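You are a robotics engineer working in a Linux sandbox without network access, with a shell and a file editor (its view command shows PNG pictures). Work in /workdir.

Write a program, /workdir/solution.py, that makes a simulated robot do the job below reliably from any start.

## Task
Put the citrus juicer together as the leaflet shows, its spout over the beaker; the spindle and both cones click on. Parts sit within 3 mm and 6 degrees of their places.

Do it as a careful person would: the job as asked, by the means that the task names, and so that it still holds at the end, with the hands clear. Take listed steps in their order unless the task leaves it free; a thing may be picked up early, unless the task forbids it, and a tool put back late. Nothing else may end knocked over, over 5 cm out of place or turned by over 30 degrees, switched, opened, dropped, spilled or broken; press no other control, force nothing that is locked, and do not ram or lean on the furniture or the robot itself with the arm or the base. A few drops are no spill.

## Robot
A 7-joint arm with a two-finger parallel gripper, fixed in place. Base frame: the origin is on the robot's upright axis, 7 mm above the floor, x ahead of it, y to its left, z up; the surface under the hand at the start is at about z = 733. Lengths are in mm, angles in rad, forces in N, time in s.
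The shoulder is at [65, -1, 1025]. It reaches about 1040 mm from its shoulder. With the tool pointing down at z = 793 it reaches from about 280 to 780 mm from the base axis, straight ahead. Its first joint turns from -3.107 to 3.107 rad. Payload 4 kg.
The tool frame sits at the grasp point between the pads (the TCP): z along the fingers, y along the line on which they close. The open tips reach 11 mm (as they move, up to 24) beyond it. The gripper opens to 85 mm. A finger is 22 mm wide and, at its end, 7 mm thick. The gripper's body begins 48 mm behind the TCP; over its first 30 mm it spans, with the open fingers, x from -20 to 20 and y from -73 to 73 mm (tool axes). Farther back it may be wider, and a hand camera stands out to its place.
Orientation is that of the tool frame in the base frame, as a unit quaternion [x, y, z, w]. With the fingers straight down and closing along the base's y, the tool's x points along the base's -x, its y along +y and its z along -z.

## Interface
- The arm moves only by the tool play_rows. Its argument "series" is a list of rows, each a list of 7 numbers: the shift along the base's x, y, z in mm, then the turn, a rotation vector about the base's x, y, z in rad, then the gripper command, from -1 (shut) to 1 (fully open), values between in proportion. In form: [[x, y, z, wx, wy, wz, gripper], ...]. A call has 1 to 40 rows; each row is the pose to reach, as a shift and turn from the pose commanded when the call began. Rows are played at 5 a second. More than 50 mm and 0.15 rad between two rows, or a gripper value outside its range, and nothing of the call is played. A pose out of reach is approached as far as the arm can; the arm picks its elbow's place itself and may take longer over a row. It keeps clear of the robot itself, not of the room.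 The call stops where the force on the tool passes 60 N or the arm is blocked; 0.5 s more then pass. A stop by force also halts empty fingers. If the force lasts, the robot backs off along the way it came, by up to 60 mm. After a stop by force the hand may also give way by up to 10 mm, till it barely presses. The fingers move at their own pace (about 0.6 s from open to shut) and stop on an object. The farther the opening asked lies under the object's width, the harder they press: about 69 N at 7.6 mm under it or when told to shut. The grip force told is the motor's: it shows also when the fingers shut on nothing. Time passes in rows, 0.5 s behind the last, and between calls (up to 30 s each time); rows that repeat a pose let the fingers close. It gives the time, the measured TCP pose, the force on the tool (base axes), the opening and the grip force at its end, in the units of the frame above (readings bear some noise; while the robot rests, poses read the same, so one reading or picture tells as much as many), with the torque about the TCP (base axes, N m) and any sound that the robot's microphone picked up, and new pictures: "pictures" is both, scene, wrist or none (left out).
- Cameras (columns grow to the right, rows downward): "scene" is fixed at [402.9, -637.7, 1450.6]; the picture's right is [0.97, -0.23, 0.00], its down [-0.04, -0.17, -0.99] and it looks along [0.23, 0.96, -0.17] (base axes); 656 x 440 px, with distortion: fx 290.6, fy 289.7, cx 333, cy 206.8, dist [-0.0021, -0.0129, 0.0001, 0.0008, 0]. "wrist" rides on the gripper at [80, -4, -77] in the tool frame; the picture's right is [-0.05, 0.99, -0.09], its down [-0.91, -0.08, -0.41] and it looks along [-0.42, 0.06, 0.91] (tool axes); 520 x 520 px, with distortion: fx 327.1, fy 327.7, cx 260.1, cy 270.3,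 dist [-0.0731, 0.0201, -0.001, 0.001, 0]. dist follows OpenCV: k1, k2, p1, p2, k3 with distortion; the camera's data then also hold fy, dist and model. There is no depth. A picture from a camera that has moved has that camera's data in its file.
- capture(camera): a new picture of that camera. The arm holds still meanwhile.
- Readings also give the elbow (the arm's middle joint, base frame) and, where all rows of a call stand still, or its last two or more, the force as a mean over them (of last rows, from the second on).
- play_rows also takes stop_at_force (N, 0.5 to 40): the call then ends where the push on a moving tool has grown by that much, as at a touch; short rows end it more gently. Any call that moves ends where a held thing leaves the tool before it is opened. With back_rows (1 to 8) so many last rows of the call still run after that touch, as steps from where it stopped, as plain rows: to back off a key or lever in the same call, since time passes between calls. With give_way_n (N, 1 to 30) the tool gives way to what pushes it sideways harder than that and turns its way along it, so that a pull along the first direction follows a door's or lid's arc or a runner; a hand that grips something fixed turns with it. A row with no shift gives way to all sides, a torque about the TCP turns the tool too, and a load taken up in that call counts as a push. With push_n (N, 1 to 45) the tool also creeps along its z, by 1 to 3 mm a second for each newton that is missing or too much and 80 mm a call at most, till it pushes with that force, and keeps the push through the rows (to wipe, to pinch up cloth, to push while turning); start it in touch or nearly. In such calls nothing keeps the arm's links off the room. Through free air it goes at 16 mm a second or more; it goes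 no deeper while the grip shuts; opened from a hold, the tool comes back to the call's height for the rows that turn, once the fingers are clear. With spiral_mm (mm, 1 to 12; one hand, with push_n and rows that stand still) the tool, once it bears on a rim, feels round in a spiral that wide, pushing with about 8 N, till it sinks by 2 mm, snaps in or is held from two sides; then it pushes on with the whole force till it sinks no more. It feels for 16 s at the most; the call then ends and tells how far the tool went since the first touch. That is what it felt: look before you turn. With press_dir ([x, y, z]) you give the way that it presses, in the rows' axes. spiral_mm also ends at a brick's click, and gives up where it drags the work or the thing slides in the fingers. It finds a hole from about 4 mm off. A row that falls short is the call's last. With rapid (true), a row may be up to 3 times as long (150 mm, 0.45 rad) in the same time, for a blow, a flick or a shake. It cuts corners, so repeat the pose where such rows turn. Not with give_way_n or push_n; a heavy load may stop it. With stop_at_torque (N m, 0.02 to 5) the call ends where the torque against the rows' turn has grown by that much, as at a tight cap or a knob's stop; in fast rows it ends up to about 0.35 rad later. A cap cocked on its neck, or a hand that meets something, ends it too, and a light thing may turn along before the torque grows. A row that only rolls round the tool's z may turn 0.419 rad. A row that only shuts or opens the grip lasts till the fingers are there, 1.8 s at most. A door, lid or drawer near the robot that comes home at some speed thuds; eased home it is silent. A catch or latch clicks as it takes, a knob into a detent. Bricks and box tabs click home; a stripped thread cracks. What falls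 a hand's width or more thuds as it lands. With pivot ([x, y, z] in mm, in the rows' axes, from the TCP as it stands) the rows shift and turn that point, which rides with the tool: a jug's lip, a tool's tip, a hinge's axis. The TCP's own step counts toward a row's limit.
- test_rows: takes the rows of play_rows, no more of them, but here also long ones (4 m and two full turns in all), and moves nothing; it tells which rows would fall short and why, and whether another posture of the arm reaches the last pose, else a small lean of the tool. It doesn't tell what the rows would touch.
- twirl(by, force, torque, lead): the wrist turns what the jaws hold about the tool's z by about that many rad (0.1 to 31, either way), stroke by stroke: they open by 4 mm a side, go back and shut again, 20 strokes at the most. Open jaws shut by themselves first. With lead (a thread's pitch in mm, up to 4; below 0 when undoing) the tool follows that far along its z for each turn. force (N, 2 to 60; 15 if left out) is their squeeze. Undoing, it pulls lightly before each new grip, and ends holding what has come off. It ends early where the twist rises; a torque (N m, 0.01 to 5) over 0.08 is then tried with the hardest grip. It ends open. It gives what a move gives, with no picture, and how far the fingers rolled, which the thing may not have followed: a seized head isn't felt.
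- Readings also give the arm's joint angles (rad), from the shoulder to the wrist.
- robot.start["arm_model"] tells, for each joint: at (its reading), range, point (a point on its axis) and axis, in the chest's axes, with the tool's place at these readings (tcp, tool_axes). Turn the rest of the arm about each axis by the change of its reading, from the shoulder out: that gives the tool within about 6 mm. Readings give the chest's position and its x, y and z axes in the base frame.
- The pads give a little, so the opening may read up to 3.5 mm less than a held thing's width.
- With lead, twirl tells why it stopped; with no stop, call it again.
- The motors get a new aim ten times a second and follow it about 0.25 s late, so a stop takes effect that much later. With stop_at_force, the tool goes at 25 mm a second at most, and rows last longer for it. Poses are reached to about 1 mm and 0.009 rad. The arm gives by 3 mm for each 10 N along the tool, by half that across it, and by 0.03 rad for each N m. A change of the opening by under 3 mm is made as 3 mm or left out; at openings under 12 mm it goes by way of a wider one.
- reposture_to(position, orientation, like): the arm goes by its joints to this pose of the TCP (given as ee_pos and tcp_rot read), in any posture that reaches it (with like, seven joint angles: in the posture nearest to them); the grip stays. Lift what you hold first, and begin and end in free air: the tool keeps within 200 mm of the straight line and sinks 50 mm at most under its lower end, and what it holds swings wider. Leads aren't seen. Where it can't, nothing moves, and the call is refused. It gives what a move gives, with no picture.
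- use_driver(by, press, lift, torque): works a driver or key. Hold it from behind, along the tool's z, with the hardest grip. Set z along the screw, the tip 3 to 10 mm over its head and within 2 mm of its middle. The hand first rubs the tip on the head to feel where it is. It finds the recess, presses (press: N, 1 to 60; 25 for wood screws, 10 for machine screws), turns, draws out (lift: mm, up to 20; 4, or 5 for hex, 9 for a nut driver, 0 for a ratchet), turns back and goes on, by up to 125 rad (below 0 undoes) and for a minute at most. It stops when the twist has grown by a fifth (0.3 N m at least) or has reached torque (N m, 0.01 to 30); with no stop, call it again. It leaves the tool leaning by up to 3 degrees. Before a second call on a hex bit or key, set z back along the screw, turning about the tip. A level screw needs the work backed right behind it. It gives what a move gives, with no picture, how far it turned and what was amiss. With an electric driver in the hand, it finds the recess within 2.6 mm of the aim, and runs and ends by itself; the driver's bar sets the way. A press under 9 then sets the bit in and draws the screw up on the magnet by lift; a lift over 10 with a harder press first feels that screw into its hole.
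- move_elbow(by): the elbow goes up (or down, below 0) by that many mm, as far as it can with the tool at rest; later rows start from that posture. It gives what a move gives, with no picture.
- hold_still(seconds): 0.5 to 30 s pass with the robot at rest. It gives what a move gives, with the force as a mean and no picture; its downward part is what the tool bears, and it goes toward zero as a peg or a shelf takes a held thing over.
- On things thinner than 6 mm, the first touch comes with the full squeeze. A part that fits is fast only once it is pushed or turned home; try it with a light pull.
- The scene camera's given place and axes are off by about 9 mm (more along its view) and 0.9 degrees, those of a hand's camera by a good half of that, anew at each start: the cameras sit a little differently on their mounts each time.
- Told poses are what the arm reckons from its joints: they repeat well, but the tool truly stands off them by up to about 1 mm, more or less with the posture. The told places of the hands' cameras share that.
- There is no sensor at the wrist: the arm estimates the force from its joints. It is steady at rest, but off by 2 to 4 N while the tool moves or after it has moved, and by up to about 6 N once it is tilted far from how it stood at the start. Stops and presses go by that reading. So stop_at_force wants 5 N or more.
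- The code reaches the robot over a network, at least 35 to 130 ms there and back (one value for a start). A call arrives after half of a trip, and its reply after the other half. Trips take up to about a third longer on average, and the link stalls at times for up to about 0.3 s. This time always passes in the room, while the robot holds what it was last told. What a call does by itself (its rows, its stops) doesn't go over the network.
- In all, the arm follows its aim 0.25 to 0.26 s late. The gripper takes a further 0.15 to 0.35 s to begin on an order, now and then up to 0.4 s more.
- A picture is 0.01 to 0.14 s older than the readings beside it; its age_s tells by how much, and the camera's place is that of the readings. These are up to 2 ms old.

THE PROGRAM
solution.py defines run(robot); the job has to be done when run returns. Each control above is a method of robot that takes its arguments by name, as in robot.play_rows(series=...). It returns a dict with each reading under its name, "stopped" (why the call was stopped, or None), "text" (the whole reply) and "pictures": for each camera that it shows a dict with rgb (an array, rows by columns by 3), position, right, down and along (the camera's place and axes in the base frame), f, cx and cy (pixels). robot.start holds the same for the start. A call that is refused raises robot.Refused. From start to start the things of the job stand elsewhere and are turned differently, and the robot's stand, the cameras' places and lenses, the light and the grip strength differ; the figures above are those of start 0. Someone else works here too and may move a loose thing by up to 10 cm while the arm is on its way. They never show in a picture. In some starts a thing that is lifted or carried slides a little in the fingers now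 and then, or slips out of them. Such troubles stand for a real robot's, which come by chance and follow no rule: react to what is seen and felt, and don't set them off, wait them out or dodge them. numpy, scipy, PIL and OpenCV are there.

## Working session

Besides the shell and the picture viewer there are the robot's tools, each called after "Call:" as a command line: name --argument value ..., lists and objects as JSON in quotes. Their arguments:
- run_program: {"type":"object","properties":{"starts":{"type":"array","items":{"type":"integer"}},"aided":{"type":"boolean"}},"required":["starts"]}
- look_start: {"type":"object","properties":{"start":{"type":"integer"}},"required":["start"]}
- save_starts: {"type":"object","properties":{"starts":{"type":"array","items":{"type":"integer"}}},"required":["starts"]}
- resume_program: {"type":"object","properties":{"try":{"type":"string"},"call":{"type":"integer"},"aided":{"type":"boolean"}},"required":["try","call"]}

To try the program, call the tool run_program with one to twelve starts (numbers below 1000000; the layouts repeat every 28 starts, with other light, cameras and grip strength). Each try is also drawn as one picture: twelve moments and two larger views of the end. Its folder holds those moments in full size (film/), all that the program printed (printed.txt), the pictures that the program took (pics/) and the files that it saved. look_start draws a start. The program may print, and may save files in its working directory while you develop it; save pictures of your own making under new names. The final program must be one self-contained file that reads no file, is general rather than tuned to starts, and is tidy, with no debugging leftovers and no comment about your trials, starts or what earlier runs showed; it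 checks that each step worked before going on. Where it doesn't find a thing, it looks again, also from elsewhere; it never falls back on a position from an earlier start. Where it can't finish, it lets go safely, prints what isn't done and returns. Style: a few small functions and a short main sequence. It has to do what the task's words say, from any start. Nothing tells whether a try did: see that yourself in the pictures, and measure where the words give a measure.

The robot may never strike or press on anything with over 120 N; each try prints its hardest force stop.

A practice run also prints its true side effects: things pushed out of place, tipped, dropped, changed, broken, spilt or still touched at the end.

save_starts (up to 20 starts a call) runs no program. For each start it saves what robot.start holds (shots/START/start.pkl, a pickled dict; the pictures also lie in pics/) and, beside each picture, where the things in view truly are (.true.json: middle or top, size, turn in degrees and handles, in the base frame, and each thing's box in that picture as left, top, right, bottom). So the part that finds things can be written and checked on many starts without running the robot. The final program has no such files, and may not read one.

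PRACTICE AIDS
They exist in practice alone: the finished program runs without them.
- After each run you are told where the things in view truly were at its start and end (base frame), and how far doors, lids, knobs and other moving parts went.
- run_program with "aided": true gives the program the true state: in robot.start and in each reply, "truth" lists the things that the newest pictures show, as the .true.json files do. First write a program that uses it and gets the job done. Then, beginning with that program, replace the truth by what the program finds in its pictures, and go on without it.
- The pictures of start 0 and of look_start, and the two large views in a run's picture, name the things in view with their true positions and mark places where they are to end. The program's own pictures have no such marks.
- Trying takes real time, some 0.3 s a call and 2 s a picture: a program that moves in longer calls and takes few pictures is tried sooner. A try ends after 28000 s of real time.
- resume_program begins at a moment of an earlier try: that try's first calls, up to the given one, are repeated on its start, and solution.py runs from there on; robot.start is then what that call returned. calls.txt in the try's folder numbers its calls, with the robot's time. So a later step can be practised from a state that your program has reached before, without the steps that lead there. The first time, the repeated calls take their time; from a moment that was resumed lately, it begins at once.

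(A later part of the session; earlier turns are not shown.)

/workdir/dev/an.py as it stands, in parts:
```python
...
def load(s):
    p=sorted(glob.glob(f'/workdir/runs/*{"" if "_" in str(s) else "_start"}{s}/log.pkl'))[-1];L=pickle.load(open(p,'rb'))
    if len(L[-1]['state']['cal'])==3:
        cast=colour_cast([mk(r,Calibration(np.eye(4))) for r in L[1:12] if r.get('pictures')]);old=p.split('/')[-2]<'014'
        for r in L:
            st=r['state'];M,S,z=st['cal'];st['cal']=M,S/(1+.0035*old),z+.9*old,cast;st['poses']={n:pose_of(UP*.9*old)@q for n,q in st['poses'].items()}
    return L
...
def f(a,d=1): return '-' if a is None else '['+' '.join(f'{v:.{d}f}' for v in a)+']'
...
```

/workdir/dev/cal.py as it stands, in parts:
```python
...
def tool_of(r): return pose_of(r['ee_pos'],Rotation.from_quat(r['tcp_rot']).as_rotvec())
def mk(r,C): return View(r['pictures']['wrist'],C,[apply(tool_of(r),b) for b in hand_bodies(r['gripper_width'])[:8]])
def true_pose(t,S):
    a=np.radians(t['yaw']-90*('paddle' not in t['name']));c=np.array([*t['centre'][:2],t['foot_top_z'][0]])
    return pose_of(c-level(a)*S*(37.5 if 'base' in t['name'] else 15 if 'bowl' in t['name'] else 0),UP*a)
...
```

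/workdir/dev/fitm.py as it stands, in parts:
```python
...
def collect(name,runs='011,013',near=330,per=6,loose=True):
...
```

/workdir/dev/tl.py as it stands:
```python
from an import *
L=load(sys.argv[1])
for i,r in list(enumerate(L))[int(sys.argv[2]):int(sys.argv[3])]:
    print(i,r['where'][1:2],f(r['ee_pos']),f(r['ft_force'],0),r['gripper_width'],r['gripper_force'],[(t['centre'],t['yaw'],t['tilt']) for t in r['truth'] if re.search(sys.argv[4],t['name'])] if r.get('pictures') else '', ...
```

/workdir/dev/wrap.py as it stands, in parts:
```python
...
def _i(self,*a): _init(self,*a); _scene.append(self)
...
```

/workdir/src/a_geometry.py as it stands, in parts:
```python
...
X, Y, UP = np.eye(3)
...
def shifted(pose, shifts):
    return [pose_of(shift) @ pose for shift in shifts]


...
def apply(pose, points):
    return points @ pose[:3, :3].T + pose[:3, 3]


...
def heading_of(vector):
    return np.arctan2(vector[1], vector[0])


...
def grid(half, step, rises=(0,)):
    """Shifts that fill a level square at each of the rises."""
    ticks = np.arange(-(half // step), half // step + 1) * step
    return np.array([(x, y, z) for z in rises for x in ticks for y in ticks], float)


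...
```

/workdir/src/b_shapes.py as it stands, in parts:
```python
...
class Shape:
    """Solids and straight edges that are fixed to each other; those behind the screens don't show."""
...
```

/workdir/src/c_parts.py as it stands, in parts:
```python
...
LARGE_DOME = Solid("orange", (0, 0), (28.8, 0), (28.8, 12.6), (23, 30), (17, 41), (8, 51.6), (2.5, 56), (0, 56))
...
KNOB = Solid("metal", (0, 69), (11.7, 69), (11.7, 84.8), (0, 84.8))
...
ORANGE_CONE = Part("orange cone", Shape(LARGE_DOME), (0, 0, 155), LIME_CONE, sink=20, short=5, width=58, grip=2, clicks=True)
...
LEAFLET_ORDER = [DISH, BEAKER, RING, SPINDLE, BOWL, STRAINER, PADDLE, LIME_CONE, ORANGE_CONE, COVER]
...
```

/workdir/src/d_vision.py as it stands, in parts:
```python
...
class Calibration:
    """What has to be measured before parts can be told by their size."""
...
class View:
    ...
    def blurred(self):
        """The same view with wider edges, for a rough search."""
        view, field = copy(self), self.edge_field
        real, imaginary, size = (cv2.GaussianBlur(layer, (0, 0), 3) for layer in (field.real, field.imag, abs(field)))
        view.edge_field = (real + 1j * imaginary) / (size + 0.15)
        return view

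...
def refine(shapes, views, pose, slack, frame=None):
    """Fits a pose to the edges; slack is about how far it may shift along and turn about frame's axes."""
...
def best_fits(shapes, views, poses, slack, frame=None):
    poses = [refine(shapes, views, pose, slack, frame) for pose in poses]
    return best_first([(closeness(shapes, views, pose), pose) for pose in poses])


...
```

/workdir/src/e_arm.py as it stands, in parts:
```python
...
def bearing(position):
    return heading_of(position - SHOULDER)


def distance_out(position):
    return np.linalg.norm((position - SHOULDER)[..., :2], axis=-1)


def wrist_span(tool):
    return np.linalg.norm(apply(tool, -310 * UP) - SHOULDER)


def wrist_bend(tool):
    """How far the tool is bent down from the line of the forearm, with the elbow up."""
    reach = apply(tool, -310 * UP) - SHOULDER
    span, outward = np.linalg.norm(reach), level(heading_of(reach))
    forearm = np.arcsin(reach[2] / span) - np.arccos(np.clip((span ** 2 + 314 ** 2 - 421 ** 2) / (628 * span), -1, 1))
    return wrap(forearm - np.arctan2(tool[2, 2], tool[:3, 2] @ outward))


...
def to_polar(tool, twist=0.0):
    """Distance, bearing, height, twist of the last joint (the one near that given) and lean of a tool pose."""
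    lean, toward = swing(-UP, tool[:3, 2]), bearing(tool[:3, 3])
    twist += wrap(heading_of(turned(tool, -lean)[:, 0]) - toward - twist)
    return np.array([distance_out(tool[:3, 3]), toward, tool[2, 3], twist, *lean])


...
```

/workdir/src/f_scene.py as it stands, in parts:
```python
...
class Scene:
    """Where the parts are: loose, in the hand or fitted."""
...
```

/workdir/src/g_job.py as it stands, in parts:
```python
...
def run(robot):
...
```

```bash
cd /workdir/dev; python an.py 178 'bowl' | cut -c1-330 | head -70
```

```text
# 178
102 ice bowl locate/find_on_juicer/look_round/look_down/look [539.2 -205.3 976.7] [0 0 -1] w85.2/0
103 ice bowl locate/find_on_juicer/look_round/look_down/look [454.1 -204.4 973.6] [-1 -0 -1] w85.2/0
104 ice bowl locate/find_on_juicer/look_round/look_down/look [502.1 -276.8 973.5] [-0 1 -0] w85.2/0 chk 0.19/0.19 [4.6 -4.1 -4.4] [-332.7 -141.3 95.2 1.4 0.0 -161.8]
105 ice bowl locate/sweep/look_down/look [230.9 -571.5 1105.5] [0 0 0] w85.2/0
106 ice bowl locate/sweep/look_down/look [440.6 -461.3 1104.3] [-2 -0 -0] w85.2/0
107 ice bowl locate/sweep/look_down/look [590.3 -276.6 1105.3] [-1 1 0] w85.2/0
108 ice bowl locate/sweep/look_down/look [656.2 -50.0 1104.7] [-1 0 -1] w85.2/0
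109 ice bowl locate/sweep/look_down/straighten [656.1 -50.0 1104.8] [0 -0 -1] w85.2/0 out of reach, approached as far as the arm can: row 1
110 ice bowl locate/sweep/look_down/look [628.5 185.8 1104.8] [-0 0 -0] w85.2/0 err [-2.7 3.1 1.2 0.0 0.0 -16.9]
111 ice bowl locate/find_nearby/look_round/look_down/look [772.7 -505.8 973.8] [0 2 -0] w85.2/0 err [0.9 4.0 1.2 0.0 0.0 -16.9]
112 ice bowl locate/find_nearby/look_round/look_down/look [629.4 -467.1 973.9] [-0 -1 -1] w85.2/0 err [1.2 3.9 1.2 0.0 0.0 -16.9]
113 ice bowl locate/find_nearby/look_round/look_down/look [694.4 -601.0 973.5] [-0 1 -1] w85.2/0 err [0.6 -0.4 1.2 0.0 0.0 0.7]
114 ice bowl pick_up/look [710.0 -542.5 828.9] [-1 -0 0] w43.6/0 err [0.5 0.6 1.2 0.0 0.0 0.7]
115 ice bowl pick_up [710.1 -542.5 829.3] [-0 1 -1] w43.6/0
116 ice bowl pick_up/feel_down [710.6 -543.0 777.0] [-0 0 -1] w43.6/0
117 ice bowl pick_up/set_fingers [710.6 -542.9 777.4] [0 -0 -1] w29.6/66
118 ice bowl line_up/look [709.9 -543.1 889.1] [-0 -0 -1] w0.0/49 err [18.8 0.0 112.9 0.2 0.0 -14.3] stopped in row 5: the held thing left the tool; the commanded pose is now the measured one
119 ice bowl free_hand/let_go/set_fingers [709.8 -543.1 889.2] [-0 -0 -1] w16.0/0
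120 ice bowl free_hand/let_go [710.1 -542.8 968.8] [-1 0 -2] w16.0/0
121 ice bowl locate_juicer/look_round/look_down/look [546.8 -200.8 1020.9] [0 0 -1] w16.0/0 err [18.0 -6.0 112.9 0.2 0.0 -14.3]
122 ice bowl locate_juicer/look_round/look_down/look [445.9 -201.1 1020.1] [1 0 -1] w16.0/0 err [17.4 -7.5 112.9 0.2 0.0 -14.3]
123 ice bowl locate_juicer/look_round/look_down/look [503.3 -284.3 1020.3] [-0 -0 -0] w16.0/0 err [16.7 -7.9 112.9 0.2 0.0 -14.3]
124 ice bowl locate/find_nearby/look_round/look_down/look [770.8 -507.0 974.3] [-0 0 -1] w85.2/0 err [16.3 -9.5 112.9 0.2 0.0 -14.3]
125 ice bowl locate/find_nearby/look_round/look_down/look [628.7 -467.1 974.1] [1 0 -1] w85.2/0 err [15.6 -11.0 112.9 0.2 0.0 -14.3]
126 ice bowl locate/find_nearby/look_round/look_down/look [692.8 -602.1 973.8] [-0 1 -1] w85.2/0 chk 0.67/0.67 [0.0 0.0 0.0] [-0.1 -0.1 1.8 0.1 0.0 0.8]
127 ice bowl pick_up/look [690.1 -544.9 828.3] [0 2 0] w44.4/0 err [-0.1 0.4 1.2 0.0 0.0 0.9]
128 ice bowl pick_up [690.1 -545.1 829.8] [-1 1 1] w44.4/0
129 ice bowl pick_up/feel_down [690.4 -544.7 777.5] [-1 0 -0] w44.4/0
130 ice bowl pick_up/set_fingers [690.3 -544.4 777.1] [-0 2 -0] w30.0/66
131 ice bowl line_up/look [712.7 -221.6 982.8] [-1 0 -2] w30.0/65 held [-0.9 0.3 0.0 28.6 29.0 7.1] 0.00 guide [0.2 0.1 1.4 0.0 0.0 0.4]
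132 ice bowl line_up/look [712.2 -219.3 983.0] [0 1 -2] w30.0/66 held [0.4 0.7 0.5 29.1 29.0 6.9] 0.39 guide [0.3 0.3 1.4 0.0 0.0 0.4]
133 ice bowl line_up [562.0 -248.4 1008.2] [-1 1 -1] w30.0/66 out of reach, approached as far as the arm can: row 7 (row 7: joint 6 at its end (1 is at the shoulder); short by 11.0 mm and 0.035 rad)
134 ice bowl free_hand/look [689.2 -544.0 984.7] [-1 1 -3] w30.0/66 held [-0.4 -0.2 2.0 3.7 4.0 0.8] 0.38 guide [-0.5 -0.4 1.4 0.0 0.0 0.4]
135 ice bowl free_hand [690.5 -543.7 826.4] [0 0 -2] w30.0/66
136 ice bowl free_hand/feel_down [690.6 -544.3 777.3] [-0 0 3] w30.0/66
137 ice bowl free_hand/let_go/set_fingers [690.5 -544.2 777.5] [0 0 0] w46.4/0
138 ice bowl free_hand/let_go [690.5 -543.7 966.2] [-0 0 -0] w46.4/0
139 ice bowl locate_juicer/look_round/look_down/look [546.0 -200.8 1020.5] [1 -1 -1] w46.4/0 err [0.5 0.1 2.4 0.0 0.0 0.6]
140 ice bowl locate_juicer/look_round/look_down/look [445.7 -200.1 1020.7] [1 0 0] w46.4/0 err [0.5 0.1 2.4 0.0 0.0 0.6]
141 ice bowl locate_juicer/look_round/look_down/look [502.7 -284.4 1020.1] [-1 -0 -1] w46.4/0 err [0.5 0.0 2.4 0.0 0.0 0.6]
142 ice bowl locate/find_nearby/look_round/look_down/look [745.5 -504.7 974.0] [0 2 1] w85.2/0 err [0.5 0.0 2.4 0.0 0.0 0.6]
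143 ice bowl locate/find_nearby/look_round/look_down/look [610.3 -468.5 973.7] [0 -0 0] w85.2/0 err [0.5 -0.0 2.4 0.0 0.0 0.6]
144 ice bowl locate/find_nearby/look_round/look_down/look [666.4 -597.5 974.0] [-1 1 -1] w85.2/0 chk 0.69/0.69 [0.0 0.0 0.0] [-0.2 -0.6 1.5 0.0 0.0 0.3]
145 ice bowl pick_up/look [690.5 -543.6 828.6] [0 1 -1] w44.4/0 err [-0.1 -0.2 1.2 0.0 0.0 0.3]
146 ice bowl pick_up [690.6 -544.0 829.0] [0 1 -1] w44.4/0
147 ice bowl pick_up/feel_down [690.5 -544.3 777.4] [0 0 -0] w44.4/0
148 ice bowl pick_up/set_fingers [690.6 -544.3 777.5] [0 -1 -0] w30.0/65
149 ice bowl line_up/look [711.2 -222.2 981.8] [-0 -1 -1] w30.0/66 held [-0.9 0.3 3.0 28.4 29.0 4.4] 0.00 guide [0.2 0.0 1.4 0.0 0.0 0.5]
150 ice bowl line_up/look [710.6 -219.1 982.3] [-2 0 -2] w30.0/66 held [0.6 1.0 0.5 29.0 29.0 5.2] 0.40 guide [0.5 -0.0 1.4 0.0 0.0 0.5]
151 ice bowl line_up [571.4 -246.9 1009.5] [-0 -0 -1] w30.0/66 out of reach, approached as far as the arm can: row 7 (row 7: joint 6 at its end (1 is at the shoulder); short by 20.0 mm and 0.07 rad)
152 ice bowl free_hand/look [688.7 -543.7 989.7] [0 1 -4] w30.0/66 held [0.7 0.8 2.3 3.7 4.0 -1.7] 0.39 guide [-0.6 -0.1 1.4 0.0 0.0 0.5]
153 ice bowl free_hand [690.1 -543.4 828.4] [-0 -0 -1] w30.0/66
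154 ice bowl free_hand/feel_down [690.4 -544.1 779.9] [0 1 4] w30.0/65
155 ice bowl free_hand/let_go/set_fingers [690.1 -543.9 780.0] [-1 0 -0] w46.4/0
156 ice bowl free_hand/let_go [689.9 -543.7 966.4] [-0 0 -2] w46.4/0
157 ice bowl locate_juicer/look_round/look_down/look [546.6 -199.8 1020.5] [1 0 -1] w46.4/0 err [1.7 0.7 2.1 0.3 0.0 -1.3]
158 ice bowl locate_juicer/look_round/look_down/look [445.6 -200.7 1020.0] [0 1 0] w46.4/0 err [1.7 0.5 2.1 0.3 0.0 -1.3]
159 ice bowl locate_juicer/look_round/look_down/look [501.7 -284.7 1020.1] [-0 0 1] w46.4/0 err [1.8 0.3 2.1 0.3 0.0 -1.3]
160 ice bowl locate/find_nearby/look_round/look_down/look [748.4 -505.3 974.3] [-0 0 -1] w85.2/0 err [1.8 0.2 2.1 0.3 0.0 -1.3]
161 ice bowl locate/find_nearby/look_round/look_down/look [610.1 -468.7 973.8] [0 0 -1] w85.2/0 err [1.8 0.1 2.1 0.3 0.0 -1.3]
162 ice bowl locate/find_nearby/look_round/look_down/look [668.9 -599.2 973.8] [-1 -1 -2] w85.2/0 chk 0.68/0.68 [0.0 0.0 0.0] [0.4 -0.9 1.7 0.1 0.0 0.7]
163 ice bowl pick_up/look [691.4 -543.0 828.8] [0 0 0] w44.0/0 err [0.7 -0.1 1.2 0.0 0.0 0.8]
164 ice bowl pick_up [691.5 -543.0 829.0] [0 0 0] w44.0/0
165 ice bowl pick_up/feel_down [691.2 -542.9 776.6] [0 -0 -1] w44.4/0
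166 ice bowl pick_up/set_fingers [691.5 -542.9 777.4] [-2 0 0] w29.6/66
167 ice bowl line_up/look [711.6 -251.1 983.0] [-0 0 -2] w29.6/65 held [-0.3 0.8 0.5 32.4 32.0 8.7] 0.00 guide [0.2 0.0 1.4 0.0 0.0 0.7]
168 ice bowl line_up/look [712.1 -249.4 982.7] [0 0 -2] w29.6/65 held [0.1 0.2 0.6 32.7 32.0 9.5] 0.42 guide [0.3 -0.2 1.4 0.0 0.0 0.7]
169 ice bowl line_up [570.5 -252.1 1010.0] [0 1 -2] w29.6/66 out of reach, approached as far as the arm can: row 7 (row 7: joint 6 at its end (1 is at the shoulder); short by 21.0 mm and 0.087 rad)
170 ice bowl free_hand/look [691.3 -543.1 989.8] [-0 0 -3] w29.6/65 held [0.5 -0.3 1.7 2.6 3.0 0.6] 0.40 guide [-0.3 0.0 1.4 0.0 0.0 0.7]
```

```bash
cd /workdir/dev; cat cal.py; cat plan2.py; cat > t_e.py <<'E'
from an import *
L=load('178')
for i in (127,130,131,132,133,150,151):
    r=L[i];t=tool_of(r);print(i,f(to_polar(t),2),'span',round(wrist_span(t)),'bend',round(wrist_bend(t),2),f(r['joint angles'],2))
st=L[126]['state']
for n in('juicer base','juice bowl'): p=st['poses'][n];print(n,f(p[:3,3]),heading_of(p[:,0]),bearing(p[:3,3]),distance_out(p[:3,3]))
E
python t_e.py
```

```text
import sys,pickle,time,glob
exec(''.join(open(f).read() for f in sorted(glob.glob('/workdir/src/*.py'))))
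NAMES={'juicer base':BASE,'drip dish':DISH,'juice beaker':BEAKER,'seal ring':RING,'drive spindle':SPINDLE,'spouted juice bowl':BOWL,'pulp strainer':STRAINER,'pulp paddle':PADDLE,'small lime cone':LIME_CONE,'large orange cone':ORANGE_CONE,'dust cover':COVER}
def tool_of(r): return pose_of(r['ee_pos'],Rotation.from_quat(r['tcp_rot']).as_rotvec())
def mk(r,C): return View(r['pictures']['wrist'],C,[apply(tool_of(r),b) for b in hand_bodies(r['gripper_width'])[:8]])
def true_pose(t,S):
    a=np.radians(t['yaw']-90*('paddle' not in t['name']));c=np.array([*t['centre'][:2],t['foot_top_z'][0]])
    return pose_of(c-level(a)*S*(37.5 if 'base' in t['name'] else 15 if 'bowl' in t['name'] else 0),UP*a)
def data(s):
    L=pickle.load(open(f'../runs/009_start{s}/log.pkl','rb'));T={}
    for r in L: T.update({t['name']:t for t in r['truth']})
    S=(T['juicer base']['size'][1]+T['pulp strainer']['size'][0]+T['spouted juice bowl']['size'][1]+T['dust cover']['size'][0]+T['juicer base']['size'][0]+T['pulp paddle']['size'][0])/(195+132+158+128+120+100)
    return L,T,S
def draw(v,shs,pose,sz=380,skip=1,pad=10):
    a=np.vstack([v.outline([sh],pose)[1] for sh in shs if sh]);b=np.clip(a,0,520);m=(b.min(0)+b.max(0))/2;k=sz/2/(np.ptp(b,axis=0).max()/2+pad)
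    rgb=v.lens['rgb'].copy();rgb[v.free==0,2]=np.minimum(rgb[v.free==0,2],225)+30
    im=cv2.warpAffine(rgb,np.array([[k,0,sz/2-k*m[0]],[0,k,sz/2-k*m[1]]]),(sz,sz),flags=cv2.INTER_CUBIC);im=((im/255)**.65*255).astype(np.uint8)
    for p in (a[::skip]-m)*k+sz/2: cv2.circle(im,tuple(np.round(p).astype(int)),1,(255,0,0),-1)
    return im
def sheet(out,n,f='m.png'):
    out=list(out)
    while len(out)%n: out.append(out[0]*0)
    cv2.imwrite('/workdir/dev/'+f,np.vstack([np.hstack(out[i:i+n]) for i in range(0,len(out),n)])[:,:,::-1])
"""planner on randomly lying parts"""
from cal import *
TT=pickle.load(open('T.pkl','rb'));rng=np.random.default_rng(0)
class R: start=pickle.load(open('../shots/0/start.pkl','rb'))
for s in map(int,sys.argv[1:]):
    T=TT[s];S=T['juicer base']['size'][1]/195;sc=Scene(Arm(R));sc.calibration.scale=S;sc.calibration.table=T['juicer base']['foot_top_z'][0]
    sc.poses={p:true_pose(T[n],S) for n,p in NAMES.items()};t0=time.time();o=[]
    for p in LEAFLET_ORDER:
        tilt={BEAKER:1.53,SPINDLE:1.57,LIME_CONE:1.9,ORANGE_CONE:2.05}.get(p)
        if tilt:
            home=sc.poses[p];q=[]
            for h in all_round(6):
                P=turned(home,tilt*level(bearing(home[:3,3])+h+np.pi/2));P[2,3]+=sc.table-sc.body(p,P)[:,2].min();sc.poses[p]=P
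                c,g=best_grip(sc,p);q.append(f'{c:.0f}/{np.arctan2(g[2,0],-g[2,2]):.1f}')
            o.append(f'{p.name[:6]} {distance_out(home[:3,3]):.0f} '+' '.join(q))
        sc.poses[p]=sc.seat(p);sc.fitted.append(p)
    print(f'{s:2}',round(distance_out(sc.poses[BASE][:3,3])),round(time.time()-t0));[print('   ',x) for x in o]
127 [831.52 -0.71 828.30 0.50 -0.11 -0.49 0.00] span 709 bend 0.94 [-0.90 1.26 -0.38 0.52 0.09 0.96 0.60]
130 [831.34 -0.71 777.10 0.50 -0.11 -0.49 0.00] span 705 bend 0.85 [-0.90 1.32 -0.38 0.56 0.09 0.87 0.62]
131 [687.40 -0.33 982.80 -2.67 -0.24 0.02 0.00] span 721 bend 1.68 [-0.19 1.05 0.18 0.37 0.08 1.69 -2.71]
132 [686.19 -0.33 983.00 -2.70 -0.24 0.02 0.00] span 722 bend 1.69 [-0.19 1.05 0.18 0.36 0.08 1.69 -2.73]
133 [558.30 -0.46 1008.20 -2.50 -0.11 0.44 0.00] span 716 bend 2.07 [-0.25 1.01 0.41 0.45 -0.04 2.05 -2.44]
150 [684.61 -0.33 982.30 -2.69 -0.24 0.03 0.00] span 720 bend 1.68 [-0.14 1.04 0.45 0.39 -0.15 1.68 -2.68]
151 [566.08 -0.45 1009.50 -2.53 -0.11 0.41 0.00] span 719 bend 2.06 [-0.26 1.02 0.34 0.41 0.00 2.05 -2.48]
juicer base [535.9 -250.7 730.9] -2.9600194539337563 -0.48667418293046494 536.135191039484
juice bowl [696.2 -545.7 730.9] -0.21196960939685713 -0.7105431399231851 836.644522997986
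```

```bash
cd /workdir/dev; cat ed.py; cat build.sh; cat drop_tail.py; python sm.py 170,172,173,175,176,177,179,180,181,182; tail -qn1 ../runs/030_*/printed.txt
```

```text
def sub(f,a,b):
    f=F(f);s=open(f).read(); assert s.count(a)==1,(f,a,s.count(a)); open(f,'w').write(s.replace(a,b))
def between(f,a,b,new):
    f=F(f);s=open(f).read(); i=s.index(a); j=s.index(b,i) if b else len(s); open(f,'w').write(s[:i]+new+s[j:])
def F(f):
    import glob
    return glob.glob(f'/workdir/src/{f}_*.py')[0] if len(f)==1 else f
#!/bin/bash
cd /workdir; cat src/*.py > solution.py; [ "$1" = final ] || cat dev/wrap.py $2 >> solution.py; python -m py_compile solution.py; rm -rf __pycache__; wc -l solution.py

import random
DROP={}
_play=Arm.play
def play(self,path,**options):
    sc=_scene[0] if _scene else None
    if sc and sc.held and DROP.get(sc.held,0)>0 and options.get('pictures') and len(path)>8:
        DROP[sc.held]-=1;k=random.randint(3,len(path)-2);print('drop',sc.held.name,k,len(path))
        start=self.tool;rows=[np.r_[(p-start)[:3,3],turn_between(start,p),(self.opening if i<k-2 else min(self.width+12,85))/42.5-1].tolist() for i,p in enumerate(path[:min(k+2,40)])]
        self.reply=self.robot.play_rows(series=rows);self.opening=min(self.width+12,85)
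        if not sc.fingers_fit(sc.held): raise Trouble('dropped')
        self.set_fingers(self.opening);raise Trouble('dropped')
    return _play(self,path,**options)
Arm.play=play
170 dish:0 beaker:0 ring:-1 spindl:0 bowl:0 strain:0 paddle:0 lime:0 orange:0 cover:0 | thud [] q3 1.365
172 dish:0 beaker:-1 ring:-1 spindl:0 bowl:2 strain:0 paddle:0 lime:0 orange:0 cover:7 | thud [] q3 0.922
173 dish:-1 beaker:0 ring:-1 spindl:0 bowl:0 strain:0 paddle:0 lime:0 orange:0 cover:0 | thud [] q3 1.243
175 dish:0 beaker:0 ring:-1 spindl:0 bowl:0 strain:0 paddle:0 lime:0 orange:0 cover:0 | thud [] q3 1.515
176 dish:0 beaker:0 ring:-1 spindl:0 bowl:0 strain:0 paddle:0 lime:0 orange:0 cover:0 | thud [] q3 1.279
177 dish:0 beaker:0 ring:-1 spindl:0 bowl:0 strain:0 paddle:0 lime:0 orange:0 cover:0 | thud [] q3 0.648
179 dish:0 beaker:0 ring:-1 spindl:0 bowl:-1 strain:0 paddle:-1 lime:0 orange:0 cover:0 | thud [] q3 0.742
180 dish:0 beaker:0 ring:-1 spindl:0 bowl:0 strain:0 paddle:0 lime:0 orange:0 cover:0 | thud [] q3 1.375
181 dish:0 beaker:0 ring:-1 spindl:0 bowl:0 strain:0 paddle:0 lime:0 orange:0 cover:0 | thud [] q3 0.731
182 dish:0 beaker:0 ring:-1 spindl:0 bowl:0 strain:0 paddle:-1 lime:0 orange:0 cover:0 | thud [] q3 0.761
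calls 201 real 2608 cpu 423
calls 258 real 2573 cpu 377
calls 224 real 2557 cpu 400
calls 218 real 2534 cpu 395
calls 225 real 2731 cpu 478
calls 222 real 2575 cpu 405
calls 208 real 3063 cpu 791
calls 212 real 2533 cpu 397
calls 228 real 2565 cpu 403
calls 199 real 2617 cpu 432
calls 220 real 2583 cpu 420
```

```bash
cd /workdir/dev; cat > fin.py <<'E'
"""final offsets of the parts against their places, from the last truth of aided runs"""
from an import *
for s in sys.argv[1].split(','):
    L=load(s);T={}
    for r in L: T.update({t['name']:t for t in r.get('truth') or []})
    b=T['juicer base'];S=b['size'][1]/195;B=true_pose(b,S);o=[]
    for p in LEAFLET_ORDER:
        t=T[TN[p.name]];P=true_pose(t,S);d=(np.linalg.inv(B)@P)[:3,3]-np.multiply(p.seat,S)
        o.append(f"{p.name.split()[0 if 'cone' in p.name else 1][:4]} {np.hypot(*d[:2]):.1f}/{d[2]:.1f}"+(f"/t{t['tilt']}" if t['tilt'] else ''))
    print(s,f'{S:.2f}',' '.join(o))
E
python fin.py 170,172,173,175,176,177,179,180,181,182; python - <<'E'
import pickle
L=pickle.load(open('/workdir/runs/030_start170/log.pkl','rb'))
for t in L[-3]['truth']: print(t)
E
```

```text
170 0.94 dish 1.1/0.9 beak 1.1/1.1 ring 0.3/0.0 spin 0.3/1.0 bowl 0.5/0.0 stra 1.3/1.2 padd 1.3/0.6 lime 0.3/-0.5 oran 0.3/0.5 cove 2.0/0.4
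172 1.01 dish 1.4/0.5 beak 2.2/0.4 ring 0.5/0.5 spin 0.5/0.5 bowl 1.0/0.5 stra 1.8/1.3 padd 0.5/0.3 lime 0.5/0.2 oran 0.5/0.2 cove 2.7/0.2
173 1.07 dish 1.2/0.1 beak 0.8/-0.2 ring 1.0/-0.5 spin 0.1/-0.5 bowl 0.3/-0.5 stra 1.0/1.1 padd 1.5/-0.3 lime 0.1/-0.3 oran 0.1/-0.3 cove 1.0/-0.2
175 0.97 dish 0.2/0.7 beak 0.8/0.8 ring 0.2/-0.5 spin 0.8/-0.5 bowl 0.5/-0.5 stra 0.2/0.4 padd 1.3/-0.4 lime 0.8/-1.0 oran 0.8/-0.0 cove 1.2/-0.1
176 1.05 dish 0.6/0.2 beak 0.6/0.0 ring 1.4/0.5 spin 0.7/0.5 bowl 1.1/-0.5 stra 0.3/0.9 padd 1.1/-0.5 lime 0.7/-0.2 oran 0.7/-0.2 cove 0.9/-0.1
177 0.99 dish 0.9/0.6 beak 2.0/0.6 ring 0.3/0.0 spin 1.1/0.0 bowl 0.5/0.0 stra 1.4/1.4 padd 0.8/-0.6 lime 1.1/-0.4 oran 1.1/-0.4 cove 1.4/-0.4
179 1.00 dish 0.4/0.5 beak 1.2/0.5 ring 1.1/0.0 spin 0.5/0.0 bowl 0.8/0.0 stra 1.9/1.0 padd 1.2/0.0 lime 0.5/0.0 oran 0.5/0.0 cove 1.9/0.0
180 1.02 dish 0.4/0.4 beak 0.4/0.3 ring 1.4/0.5 spin 0.8/0.5 bowl 0.5/0.5 stra 0.5/1.0 padd 1.0/-0.2 lime 0.8/-0.4 oran 0.8/-0.4 cove 1.0/0.6
181 0.97 dish 0.8/0.7 beak 1.5/0.8 ring 1.0/0.0 spin 0.3/1.0 bowl 0.9/0.0 stra 1.3/1.1 padd 1.0/0.3 lime 0.3/-0.2 oran 0.3/0.8 cove 1.3/0.7
182 1.07 dish 0.1/1.0 beak 1.1/0.7 ring 1.5/-0.0 spin 0.8/1.0 bowl 0.2/-0.0 stra 1.5/1.5 padd 1.8/-0.1 lime 0.8/-0.1 oran 0.8/-0.1 cove 2.3/0.0
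{'name': 'juicer base', 'centre': [399.0, 399.0, 796.0], 'size': [112.0, 183.0, 109.0], 'yaw': -24.0, 'tilt': 0, 'foot_top_z': [741.0, 850.0]}
{'name': 'drip dish', 'centre': [376.0, 346.0, 756.0], 'size': [56.0, 56.0, 15.0], 'yaw': -136.0, 'tilt': 0, 'foot_top_z': [748.0, 763.0]}
{'name': 'juice beaker', 'centre': [376.0, 346.0, 783.0], 'size': [51.0, 49.0, 62.0], 'yaw': 80.0, 'tilt': 0, 'foot_top_z': [752.0, 814.0]}
{'name': 'seal ring', 'centre': [413.0, 431.0, 838.0], 'size': [34.0, 32.0, 9.0], 'yaw': 165.0, 'tilt': 0, 'foot_top_z': [833.0, 843.0]}
{'name': 'spouted juice bowl', 'centre': [407.0, 418.0, 861.0], 'size': [120.0, 148.0, 54.0], 'yaw': -25.0, 'tilt': 0, 'foot_top_z': [833.0, 888.0]}
{'name': 'pulp strainer', 'centre': [414.0, 430.0, 879.0], 'size': [124.0, 124.0, 24.0], 'yaw': 35.0, 'tilt': 0, 'foot_top_z': [867.0, 891.0]}
{'name': 'pulp paddle', 'centre': [412.0, 431.0, 879.0], 'size': [94.0, 24.0, 13.0], 'yaw': 149.0, 'tilt': 0, 'foot_top_z': [873.0, 886.0]}
{'name': 'dust cover', 'centre': [415.0, 430.0, 925.0], 'size': [120.0, 120.0, 81.0], 'yaw': 118.0, 'tilt': 0, 'foot_top_z': [885.0, 965.0]}
{'name': 'drive spindle', 'centre': [413.0, 431.0, 872.0], 'size': [11.0, 11.0, 77.0], 'yaw': 109.0, 'tilt': 0, 'foot_top_z': [834.0, 910.0]}
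{'name': 'small lime cone', 'centre': [413.0, 431.0, 906.0], 'size': [39.0, 37.0, 39.0], 'yaw': -62.0, 'tilt': 0, 'foot_top_z': [886.0, 926.0]}
{'name': 'large orange cone', 'centre': [413.0, 431.0, 913.0], 'size': [54.0, 54.0, 52.0], 'yaw': -86.0, 'tilt': 0, 'foot_top_z': [887.0, 939.0]}
{'name': 'spindle block', 'centre': [564.0, 293.0, 755.0], 'size': [47.0, 47.0, 26.0], 'yaw': -28.0, 'tilt': 0, 'foot_top_z': [741.0, 768.0]}
{'name': 'juicer leaflet', 'centre': [648.0, 589.0, 874.0], 'size': [420.0, 193.0, 265.0], 'yaw': -39.0, 'tilt': 0, 'foot_top_z': [741.0, 1007.0]}
```

```bash
cd /workdir/dev; python an.py 172 'cover' | cut -c1-250 | head -70; python tl.py 172 215 258 'cover|strainer|base|orange' | grep '\[(' | cut -c1-300
```

```text
# 172
210 st cover locate/find_nearby/look_round/look_down/look [629.1 -568.3 1022.4] [1 -0 -0] w85.2/0 err [0.5 -1.7 -0.4 0.0 0.0 0.0]
211 st cover locate/find_nearby/look_round/look_down/look [509.4 -521.6 1019.2] [3 0 1] w85.2/0 err [0.3 -1.7 -0.4 0.0 0.0 0.0]
212 st cover locate/find_nearby/look_round/look_down/look [539.5 -646.2 1019.8] [2 1 -2] w85.2/0 err [-0.0 -1.9 -0.4 0.0 0.0 0.0]
213 st cover pick_up/look [589.1 -608.6 869.1] [1 2 2] w38.4/0 err [-0.3 -1.4 -0.4 0.0 0.0 0.0]
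214 st cover pick_up [589.0 -608.7 870.6] [1 2 2] w38.4/0
215 st cover pick_up/feel_down [588.5 -608.9 842.0] [1 -1 2] w38.4/0
216 st cover pick_up/set_fingers [588.5 -609.1 842.6] [2 -1 2] w24.4/36
217 st cover line_up/look [337.3 -155.3 1080.2] [2 1 0] w24.4/36 held [0.1 -1.0 -1.4 0.3 0.0 0.0] 0.55 guide [0.7 -1.0 -1.6 0.0 0.0 0.0]
218 st cover line_up [439.8 -205.6 1073.3] [1 1 0] w24.4/36
219 st cover line_up/feel_down [439.9 -205.0 1010.9] [-0 0 2] w24.0/36
220 st cover lower_into_seat [440.5 -205.6 1014.1] [0 -0 1] w24.0/36
221 st cover lower_into_seat/feel_down [439.6 -205.6 1002.0] [0 0 3] w24.0/36 stopped in row 13: touch
222 st cover lower_into_seat/feel_down [439.7 -205.7 1001.5] [1 -0 1] w24.0/36 stopped in row 7: touch
223 st cover lower_into_seat/look [439.7 -205.6 1001.5] [1 -0 1] w24.0/35 held [-1.4 -0.6 2.2 1.3 1.0 0.0] 0.56 guide [-1.6 -1.0 -1.6 0.0 0.0 0.0]
224 st cover lower_into_seat [441.7 -205.5 1003.9] [1 -0 0] w24.0/36
225 st cover lower_into_seat/feel_down [440.4 -204.7 1001.5] [-1 -0 2] w24.0/36 stopped in row 7: touch
226 st cover lower_into_seat/feel_down [440.5 -205.0 1001.4] [0 -0 1] w24.0/36 stopped in row 6: touch
227 st cover lower_into_seat/look [440.5 -205.0 1001.4] [0 -0 1] w24.0/36 held [-1.1 -0.8 2.2 1.4 0.0 0.0] 0.54 guide [-1.6 -1.0 -1.6 0.0 0.0 0.0]
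228 st cover lower_into_seat [440.2 -205.9 1003.9] [0 -0 -2] w24.0/36
229 st cover lower_into_seat/feel_down [440.1 -205.6 1001.7] [0 -1 2] w24.0/36 stopped in row 6: touch
230 st cover lower_into_seat/feel_down [439.8 -205.6 1001.1] [1 -0 1] w24.0/36 stopped in row 7: touch
231 st cover lower_into_seat/look [440.0 -205.7 1001.5] [1 0 2] w24.0/36 held [-0.9 -0.6 2.3 1.7 0.0 0.0] 0.48 guide [-1.6 -1.0 -1.6 0.0 0.0 0.0]
232 st cover lower_into_seat [441.3 -204.7 1004.0] [1 0 -0] w24.0/36
233 st cover lower_into_seat/feel_down [441.5 -204.5 1001.9] [0 0 3] w24.0/36 stopped in row 7: touch
234 st cover lower_into_seat/feel_down [441.6 -204.3 1002.0] [0 0 3] w24.0/36 stopped in row 7: touch
235 st cover lower_into_seat/look [441.5 -204.3 1001.9] [1 0 2] w24.0/36 held [-1.0 -0.6 2.4 1.6 1.0 0.0] 0.49 guide [-1.1 -0.1 -1.6 0.0 0.0 0.0]
236 st cover lower_into_seat [441.9 -205.8 1004.2] [2 1 0] w24.0/36
237 st cover lower_into_seat/feel_down [441.2 -205.8 1001.8] [1 0 2] w24.0/36 stopped in row 6: touch
238 st cover lower_into_seat/feel_down [441.7 -206.2 1002.2] [1 0 1] w24.0/36 stopped in row 6: touch
239 st cover lower_into_seat/look [441.5 -206.2 1002.1] [2 0 1] w24.0/36 held [-1.4 -1.1 2.1 2.0 0.0 0.0] 0.49 guide [-1.6 -1.0 -1.6 0.0 0.0 0.0]
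240 st cover lower_into_seat [441.1 -205.5 1004.6] [2 0 -2] w24.0/36
241 st cover lower_into_seat/feel_down [441.6 -205.4 1002.5] [2 0 0] w24.0/36 stopped in row 5: touch
242 st cover lower_into_seat/feel_down [441.1 -205.5 1002.2] [1 0 2] w24.0/36 stopped in row 6: touch
243 st cover lower_into_seat/look [441.2 -205.6 1002.6] [2 0 1] w24.0/36 held [-0.6 -1.3 2.2 1.7 1.0 0.0] 0.52 guide [0.2 -1.9 -1.6 0.0 0.0 0.0]
244 st cover lower_into_seat [443.4 -206.3 1004.2] [2 1 -1] w24.0/36
245 st cover lower_into_seat/feel_down [443.4 -206.4 1002.4] [0 0 2] w24.0/36 stopped in row 6: touch
246 st cover lower_into_seat/feel_down [443.5 -206.4 1002.3] [1 0 2] w24.0/36 stopped in row 6: touch
247 st cover lower_into_seat/look [443.7 -206.2 1002.6] [2 0 2] w24.0/36 held [-0.5 -1.0 1.9 1.6 1.0 0.0] 0.53 guide [-1.6 -1.0 -1.6 0.0 0.0 0.0]
248 st cover lower_into_seat [445.2 -206.3 1005.0] [2 -1 0] w24.0/36
249 st cover lower_into_seat/feel_down [444.3 -206.1 1002.7] [1 -0 2] w24.0/36 stopped in row 6: touch
250 st cover lower_into_seat/feel_down [444.3 -206.4 1002.4] [0 2 2] w24.0/36 stopped in row 6: touch
251 st cover lower_into_seat/look [444.3 -206.6 1002.5] [0 2 2] w24.0/36 err [0.1 -1.5 -2.2 1.6 1.0 0.0]
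252 st cover let_go/set_fingers [444.3 -206.6 1002.6] [2 1 1] w39.6/0
253 st cover let_go [444.7 -206.5 1047.4] [2 0 -1] w39.6/0
254 st cover find_on_juicer/look_round/look_down/look [439.7 -162.6 1046.9] [0 -1 -1] w85.2/0 err [0.5 -0.6 -1.2 1.6 0.0 0.0]
255 st cover find_on_juicer/look_round/look_down/look [353.0 -161.0 1045.6] [2 1 0] w85.2/0 err [0.5 -0.6 -1.2 1.6 0.0 0.0]
256 st cover find_on_juicer/look_round/look_down/look [402.5 -231.0 1045.6] [1 -1 1] w85.2/0 chk 0.53/0.55 [3.0 -1.1 0.3] [1.0 -0.4 0.1 0.4 0.0 0.0]
217 ['go'] [337.3 -155.3 1080.2] [2 1 0] 24.4 35.9 [([471.0, -235.0, 804.0], 45.0, 0), ([444.0, -208.0, 893.0], 140.0, 0), ([342.0, -158.0, 1025.0], 6.0, 0), ([444.0, -208.0, 929.0], 50.0, 0)] 
223 ['go'] [439.7 -205.6 1001.5] [1 -0 1] 24.0 35.3 [([471.0, -235.0, 804.0], 45.0, 0), ([446.0, -209.0, 893.0], 139.0, 0), ([447.0, -209.0, 943.0], 6.0, 1), ([444.0, -208.0, 929.0], 50.0, 0)] 
227 ['go'] [440.5 -205.0 1001.4] [0 -0 1] 24.0 35.5 [([471.0, -235.0, 804.0], 45.0, 0), ([446.0, -209.0, 893.0], 139.0, 0), ([447.0, -209.0, 943.0], 5.0, 0), ([444.0, -208.0, 929.0], 50.0, 0)] 
231 ['go'] [440.0 -205.7 1001.5] [1 0 2] 24.0 35.9 [([471.0, -235.0, 804.0], 45.0, 0), ([446.0, -209.0, 893.0], 140.0, 0), ([446.0, -209.0, 943.0], 5.0, 0), ([444.0, -208.0, 929.0], 50.0, 0)] 
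235 ['go'] [441.5 -204.3 1001.9] [1 0 2] 24.0 36.0 [([471.0, -235.0, 804.0], 45.0, 0), ([446.0, -208.0, 893.0], 140.0, 0), ([447.0, -208.0, 943.0], 5.0, 1), ([444.0, -208.0, 929.0], 50.0, 0)] 
239 ['go'] [441.5 -206.2 1002.1] [2 0 1] 24.0 35.5 [([471.0, -235.0, 804.0], 45.0, 0), ([446.0, -209.0, 893.0], 140.0, 0), ([447.0, -210.0, 943.0], 5.0, 0), ([444.0, -208.0, 929.0], 50.0, 0)] 
243 ['go'] [441.2 -205.6 1002.6] [2 0 1] 24.0 35.6 [([471.0, -235.0, 804.0], 45.0, 0), ([444.0, -209.0, 893.0], 140.0, 0), ([445.0, -209.0, 943.0], 5.0, 1), ([444.0, -208.0, 929.0], 50.0, 0)] 
247 ['go'] [443.7 -206.2 1002.6] [2 0 2] 24.0 36.0 [([471.0, -235.0, 804.0], 45.0, 0), ([446.0, -209.0, 893.0], 140.0, 0), ([447.0, -209.0, 943.0], 5.0, 1), ([444.0, -208.0, 929.0], 50.0, 0)] 
251 ['go'] [444.3 -206.6 1002.5] [0 2 2] 24.0 35.8 [([471.0, -235.0, 804.0], 45.0, 0), ([446.0, -209.0, 893.0], 140.0, 0), ([447.0, -209.0, 943.0], 5.0, 1), ([444.0, -208.0, 929.0], 50.0, 0)] 
254 ['go'] [439.7 -162.6 1046.9] [0 -1 -1] 85.2 0.0 [([471.0, -235.0, 804.0], 45.0, 0), ([446.0, -209.0, 893.0], 140.0, 0), ([447.0, -208.0, 942.0], 5.0, 0), ([444.0, -208.0, 929.0], 50.0, 0)] 
255 ['go'] [353.0 -161.0 1045.6] [2 1 0] 85.2 0.1 [([471.0, -235.0, 804.0], 45.0, 0), ([446.0, -209.0, 893.0], 140.0, 0), ([447.0, -208.0, 942.0], 5.0, 0), ([444.0, -208.0, 929.0], 50.0, 0)] 
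256 ['go'] [402.5 -231.0 1045.6] [1 -1 1] 85.2 0.1 [([471.0, -235.0, 804.0], 45.0, 0), ([446.0, -209.0, 893.0], 140.0, 0), ([447.0, -208.0, 942.0], 5.0, 0), ([444.0, -208.0, 929.0], 50.0, 0)] 
```

View /workdir/runs/030_start172/film.png

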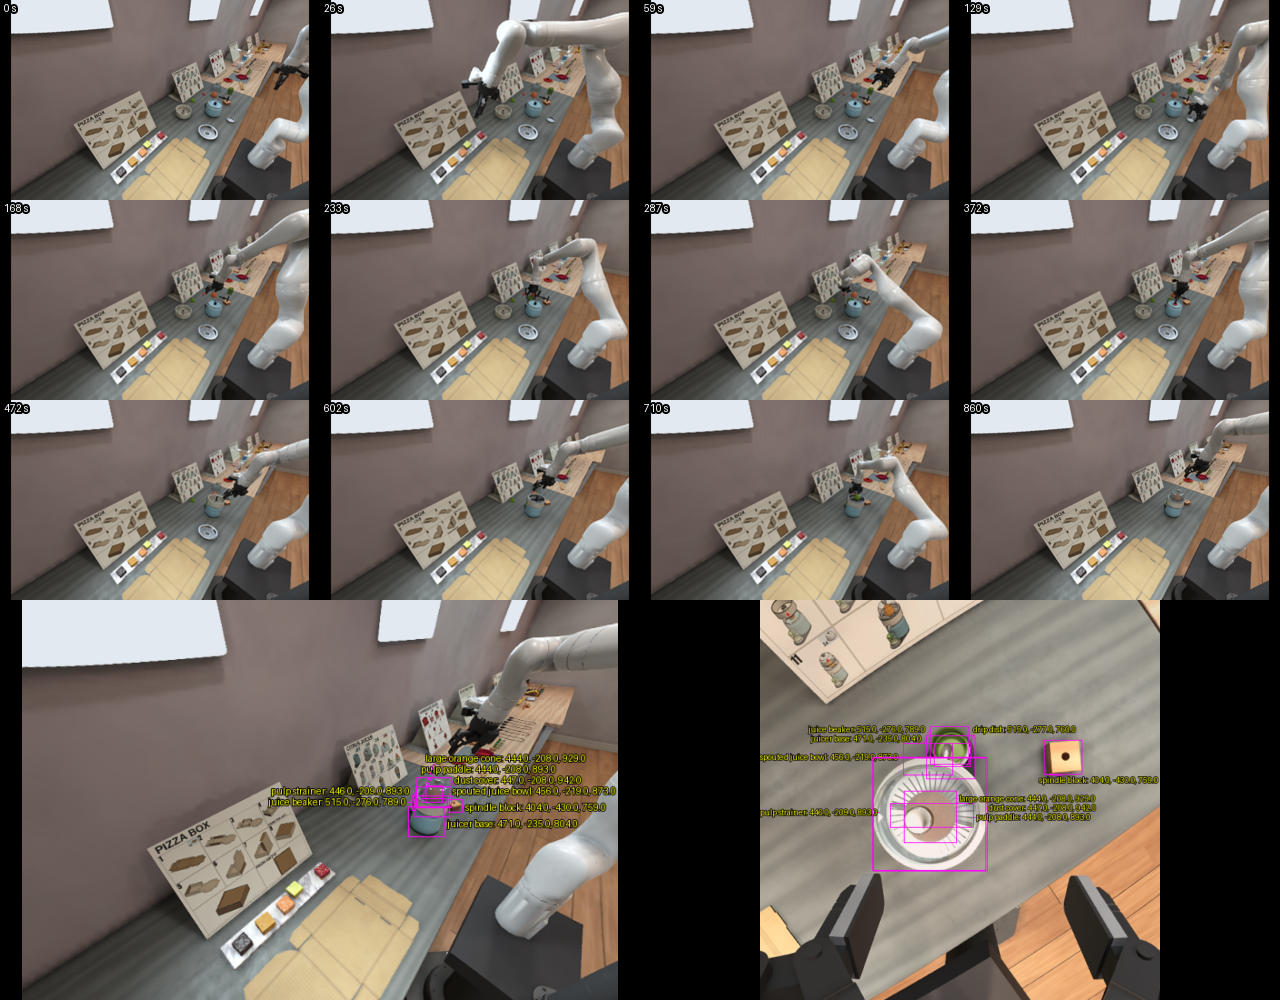

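View /workdir/start0/pics/000_wrist.png

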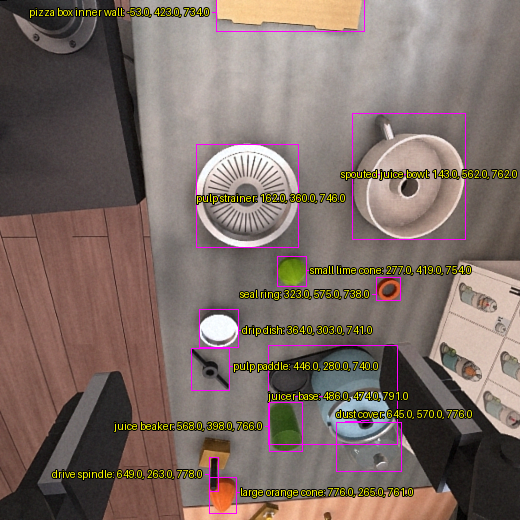

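```bash
cd /workdir/dev; cat > t_e.py <<'E'
from an import *
for p in sorted(glob.glob('/workdir/runs/02[5-9]*/log.pkl')+glob.glob('/workdir/runs/030*/log.pkl')):
    s=p.split('/')[-2];L=load(s)
    R=[r for r in L if r['part']=='dust cover' and 'find_on_juicer' in r['where'] and r.get('pictures')][-3:]
    if len(R)<3 or not R[-1]['state']['checked']: continue
    st=R[-1]['state'];C=Calibration(*st['cal']);V=[mk(r,C) for r in R];T={}
    for r in L: T.update({t['name']:t for t in r.get('truth') or []})
    knob=apply(st['checked'][2],UP*77*C.scale);cone=st['poses']['orange cone']
    sc,c2=best_fits([Shape(LARGE_DOME,screens=(KNOB,))],V,shifted(cone,grid(1.5,1.5)),(1,1,0,0,0,0))[0]
    c3=refine([ORANGE_CONE.shape],V,cone,(1,1,0,0,0,0))
    tr=np.subtract(T['dust cover']['centre'],T['large orange cone']['centre'])[:2]
    print(s,'true',f(tr),'old',f((knob-cone[:3,3])[:2]),'same view',f((knob-c2[:3,3])[:2]),f'{sc:.2f}','plain',f((knob-c3[:3,3])[:2]),'knob abs',f(knob[:2]-T['dust cover']['centre'][:2]))
E
python t_e.py
```

```text
025_start143 true [0.0 1.0] old [0.5 2.1] same view [0.2 2.0] 0.58 plain [0.2 2.0] knob abs [-0.2 0.7]
027_start157 true [3.0 0.0] old [0.8 0.8] same view [2.1 -0.5] 0.69 plain [2.0 -0.4] knob abs [-0.8 -0.6]
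027_start159 true [2.0 0.0] old [1.2 0.9] same view [2.8 0.5] 0.63 plain [2.7 0.5] knob abs [0.8 -0.2]
027_start160 true [-1.0 2.0] old [-0.8 1.6] same view [-0.3 2.0] 0.60 plain [-0.5 2.0] knob abs [0.4 0.5]
027_start162 true [0.0 1.0] old [-0.7 0.0] same view [-0.3 0.9] 0.66 plain [-0.4 0.9] knob abs [-0.7 -0.5]
027_start164 true [3.0 0.0] old [2.2 -0.0] same view [2.5 0.5] 0.63 plain [2.5 0.4] knob abs [0.9 0.5]
027_start165 true [-1.0 1.0] old [-1.2 0.6] same view [-0.9 1.4] 0.68 plain [-0.9 1.3] knob abs [-0.1 1.0]Traceback (most recent call last):
  File "/workdir/dev/t_e.py", line 3, in <module>
    s=p.split('/')[-2];L=load(s)
                         ~~~~^^^
  File "/workdir/dev/an.py", line 7, in load
    if len(L[-1]['state']['cal'])==3:
           ~~~~~^^^^^^^^^
KeyError: 'state'
```

```bash
cd /workdir/dev; sed -i "s#glob.glob('/workdir/runs/02\[5-9\]\*/log.pkl')+##" t_e.py; python t_e.py; cat plan.py
```

```text
030_start170 true [2.0 -1.0] old [1.6 -1.3] same view [2.1 -1.7] 0.67 plain [2.1 -1.6] knob abs [0.1 -1.5]
030_start172 true [3.0 0.0] old [3.3 -1.0] same view [3.6 -0.9] 0.59 plain [3.6 -0.9] knob abs [1.1 0.0]
030_start173 true [1.0 0.0] old [1.2 1.9] same view [1.1 0.9] 0.53 plain [1.1 1.1] knob abs [0.3 0.9]
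030_start175 true [2.0 0.0] old [1.9 0.9] same view [1.8 1.0] 0.62 plain [1.8 0.9] knob abs [1.1 0.4]
030_start176 true [1.0 1.0] old [0.5 -0.3] same view [0.9 0.2] 0.58 plain [0.9 0.2] knob abs [0.3 -0.6]
030_start177 true [0.0 2.0] old [0.6 1.9] same view [0.7 2.3] 0.58 plain [0.8 2.3] knob abs [2.1 1.0]
030_start179 true [1.0 2.0] old [1.3 1.6] same view [1.6 1.9] 0.60 plain [1.6 1.8] knob abs [0.5 0.3]
030_start180 true [0.0 1.0] old [-0.0 -0.2] same view [-0.4 -0.1] 0.66 plain [-0.4 0.0] knob abs [-0.8 -0.3]
030_start181 true [0.0 -1.0] old [0.2 -2.3] same view [1.0 -2.0] 0.59 plain [0.8 -2.0] knob abs [0.4 -1.9]
030_start182 true [2.0 1.0] old [1.4 0.5] same view [1.3 0.7] 0.63 plain [1.3 0.7] knob abs [-1.6 0.4]
from cal import *
TT=pickle.load(open('T.pkl','rb'))
for s in map(int,sys.argv[1:]):
    T=TT[s];S=T['juicer base']['size'][1]/195;sc=Scene(None);sc.calibration.scale=S;sc.calibration.table=T['juicer base']['foot_top_z'][0]
    sc.poses={p:true_pose(T[n],S) for n,p in NAMES.items()};t0=time.time();o=[]
    for p in LEAFLET_ORDER:
        c,g=best_grip(sc,p);a=sc.poses[p]@g;b=best_placing(sc,p,np.linalg.inv(g),sc.seat(p))[1]
        w=apply(a,-310*UP);pole=np.hypot(w[0]+75,w[1]-190)
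        o.append(f'{c:3.0f} {np.arcsin(g[2,0]):4.1f}'+('P%d'%pole if pole<170 else ''))
        sc.poses[p]=sc.seat(p);sc.fitted.append(p)
    print(f'{s:2}',round(distance_out(sc.poses[BASE][:3,3])),' |'.join(o),round(time.time()-t0))
```

```bash
cd /workdir/dev; cat > replay.py <<'E'
"""replays the first calls of a logged try offline; prints time and peak memory"""
from an import *
import resource,cProfile,pstats
L=load(sys.argv[1]);n=int(sys.argv[2]);del L[n:]
import gc;gc.collect()
class Done(Exception): pass
class R:
    start=L[0];Refused=KeyError;i=0
    def f(s,**kw):
        s.i+=1
        if s.i>=len(L): raise Done
        return L[s.i]
    play_rows=reposture_to=move_elbow=f
import tracemalloc
r=R();sc=[];_i=Scene.__init__
def i2(s,a): _i(s,a);sc.append(s)
Scene.__init__=i2
tracemalloc.start();t=time.process_time()
try: run(r)
except Done: pass
print('cpu',round(time.process_time()-t),'peak MB',tracemalloc.get_traced_memory()[1]>>20,'rss',resource.getrusage(0).ru_maxrss>>10)
print(sc[0].scale,sc[0].table,{p.name:f(q[:2,3]) for p,q in sc[0].poses.items()})
E
python replay.py 172 20
```

```text
cpu 380 peak MB 311 rss 447
1.007621196953973 744.2677084594752 {'juicer base': '[442.8 -208.0]', 'drive spindle': '[404.8 -428.7]', 'seal ring': '[641.4 -424.4]', 'orange cone': '[548.6 -467.9]', 'lime cone': '[663.0 -235.1]', 'drip dish': '[293.6 -224.5]', 'dust cover': '[592.4 -612.8]', 'juice bowl': '[618.1 -17.3]', 'pulp strainer': '[369.5 25.9]', 'juice beaker': '[445.5 -631.0]', 'pulp paddle': '[454.7 -498.7]'}
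```

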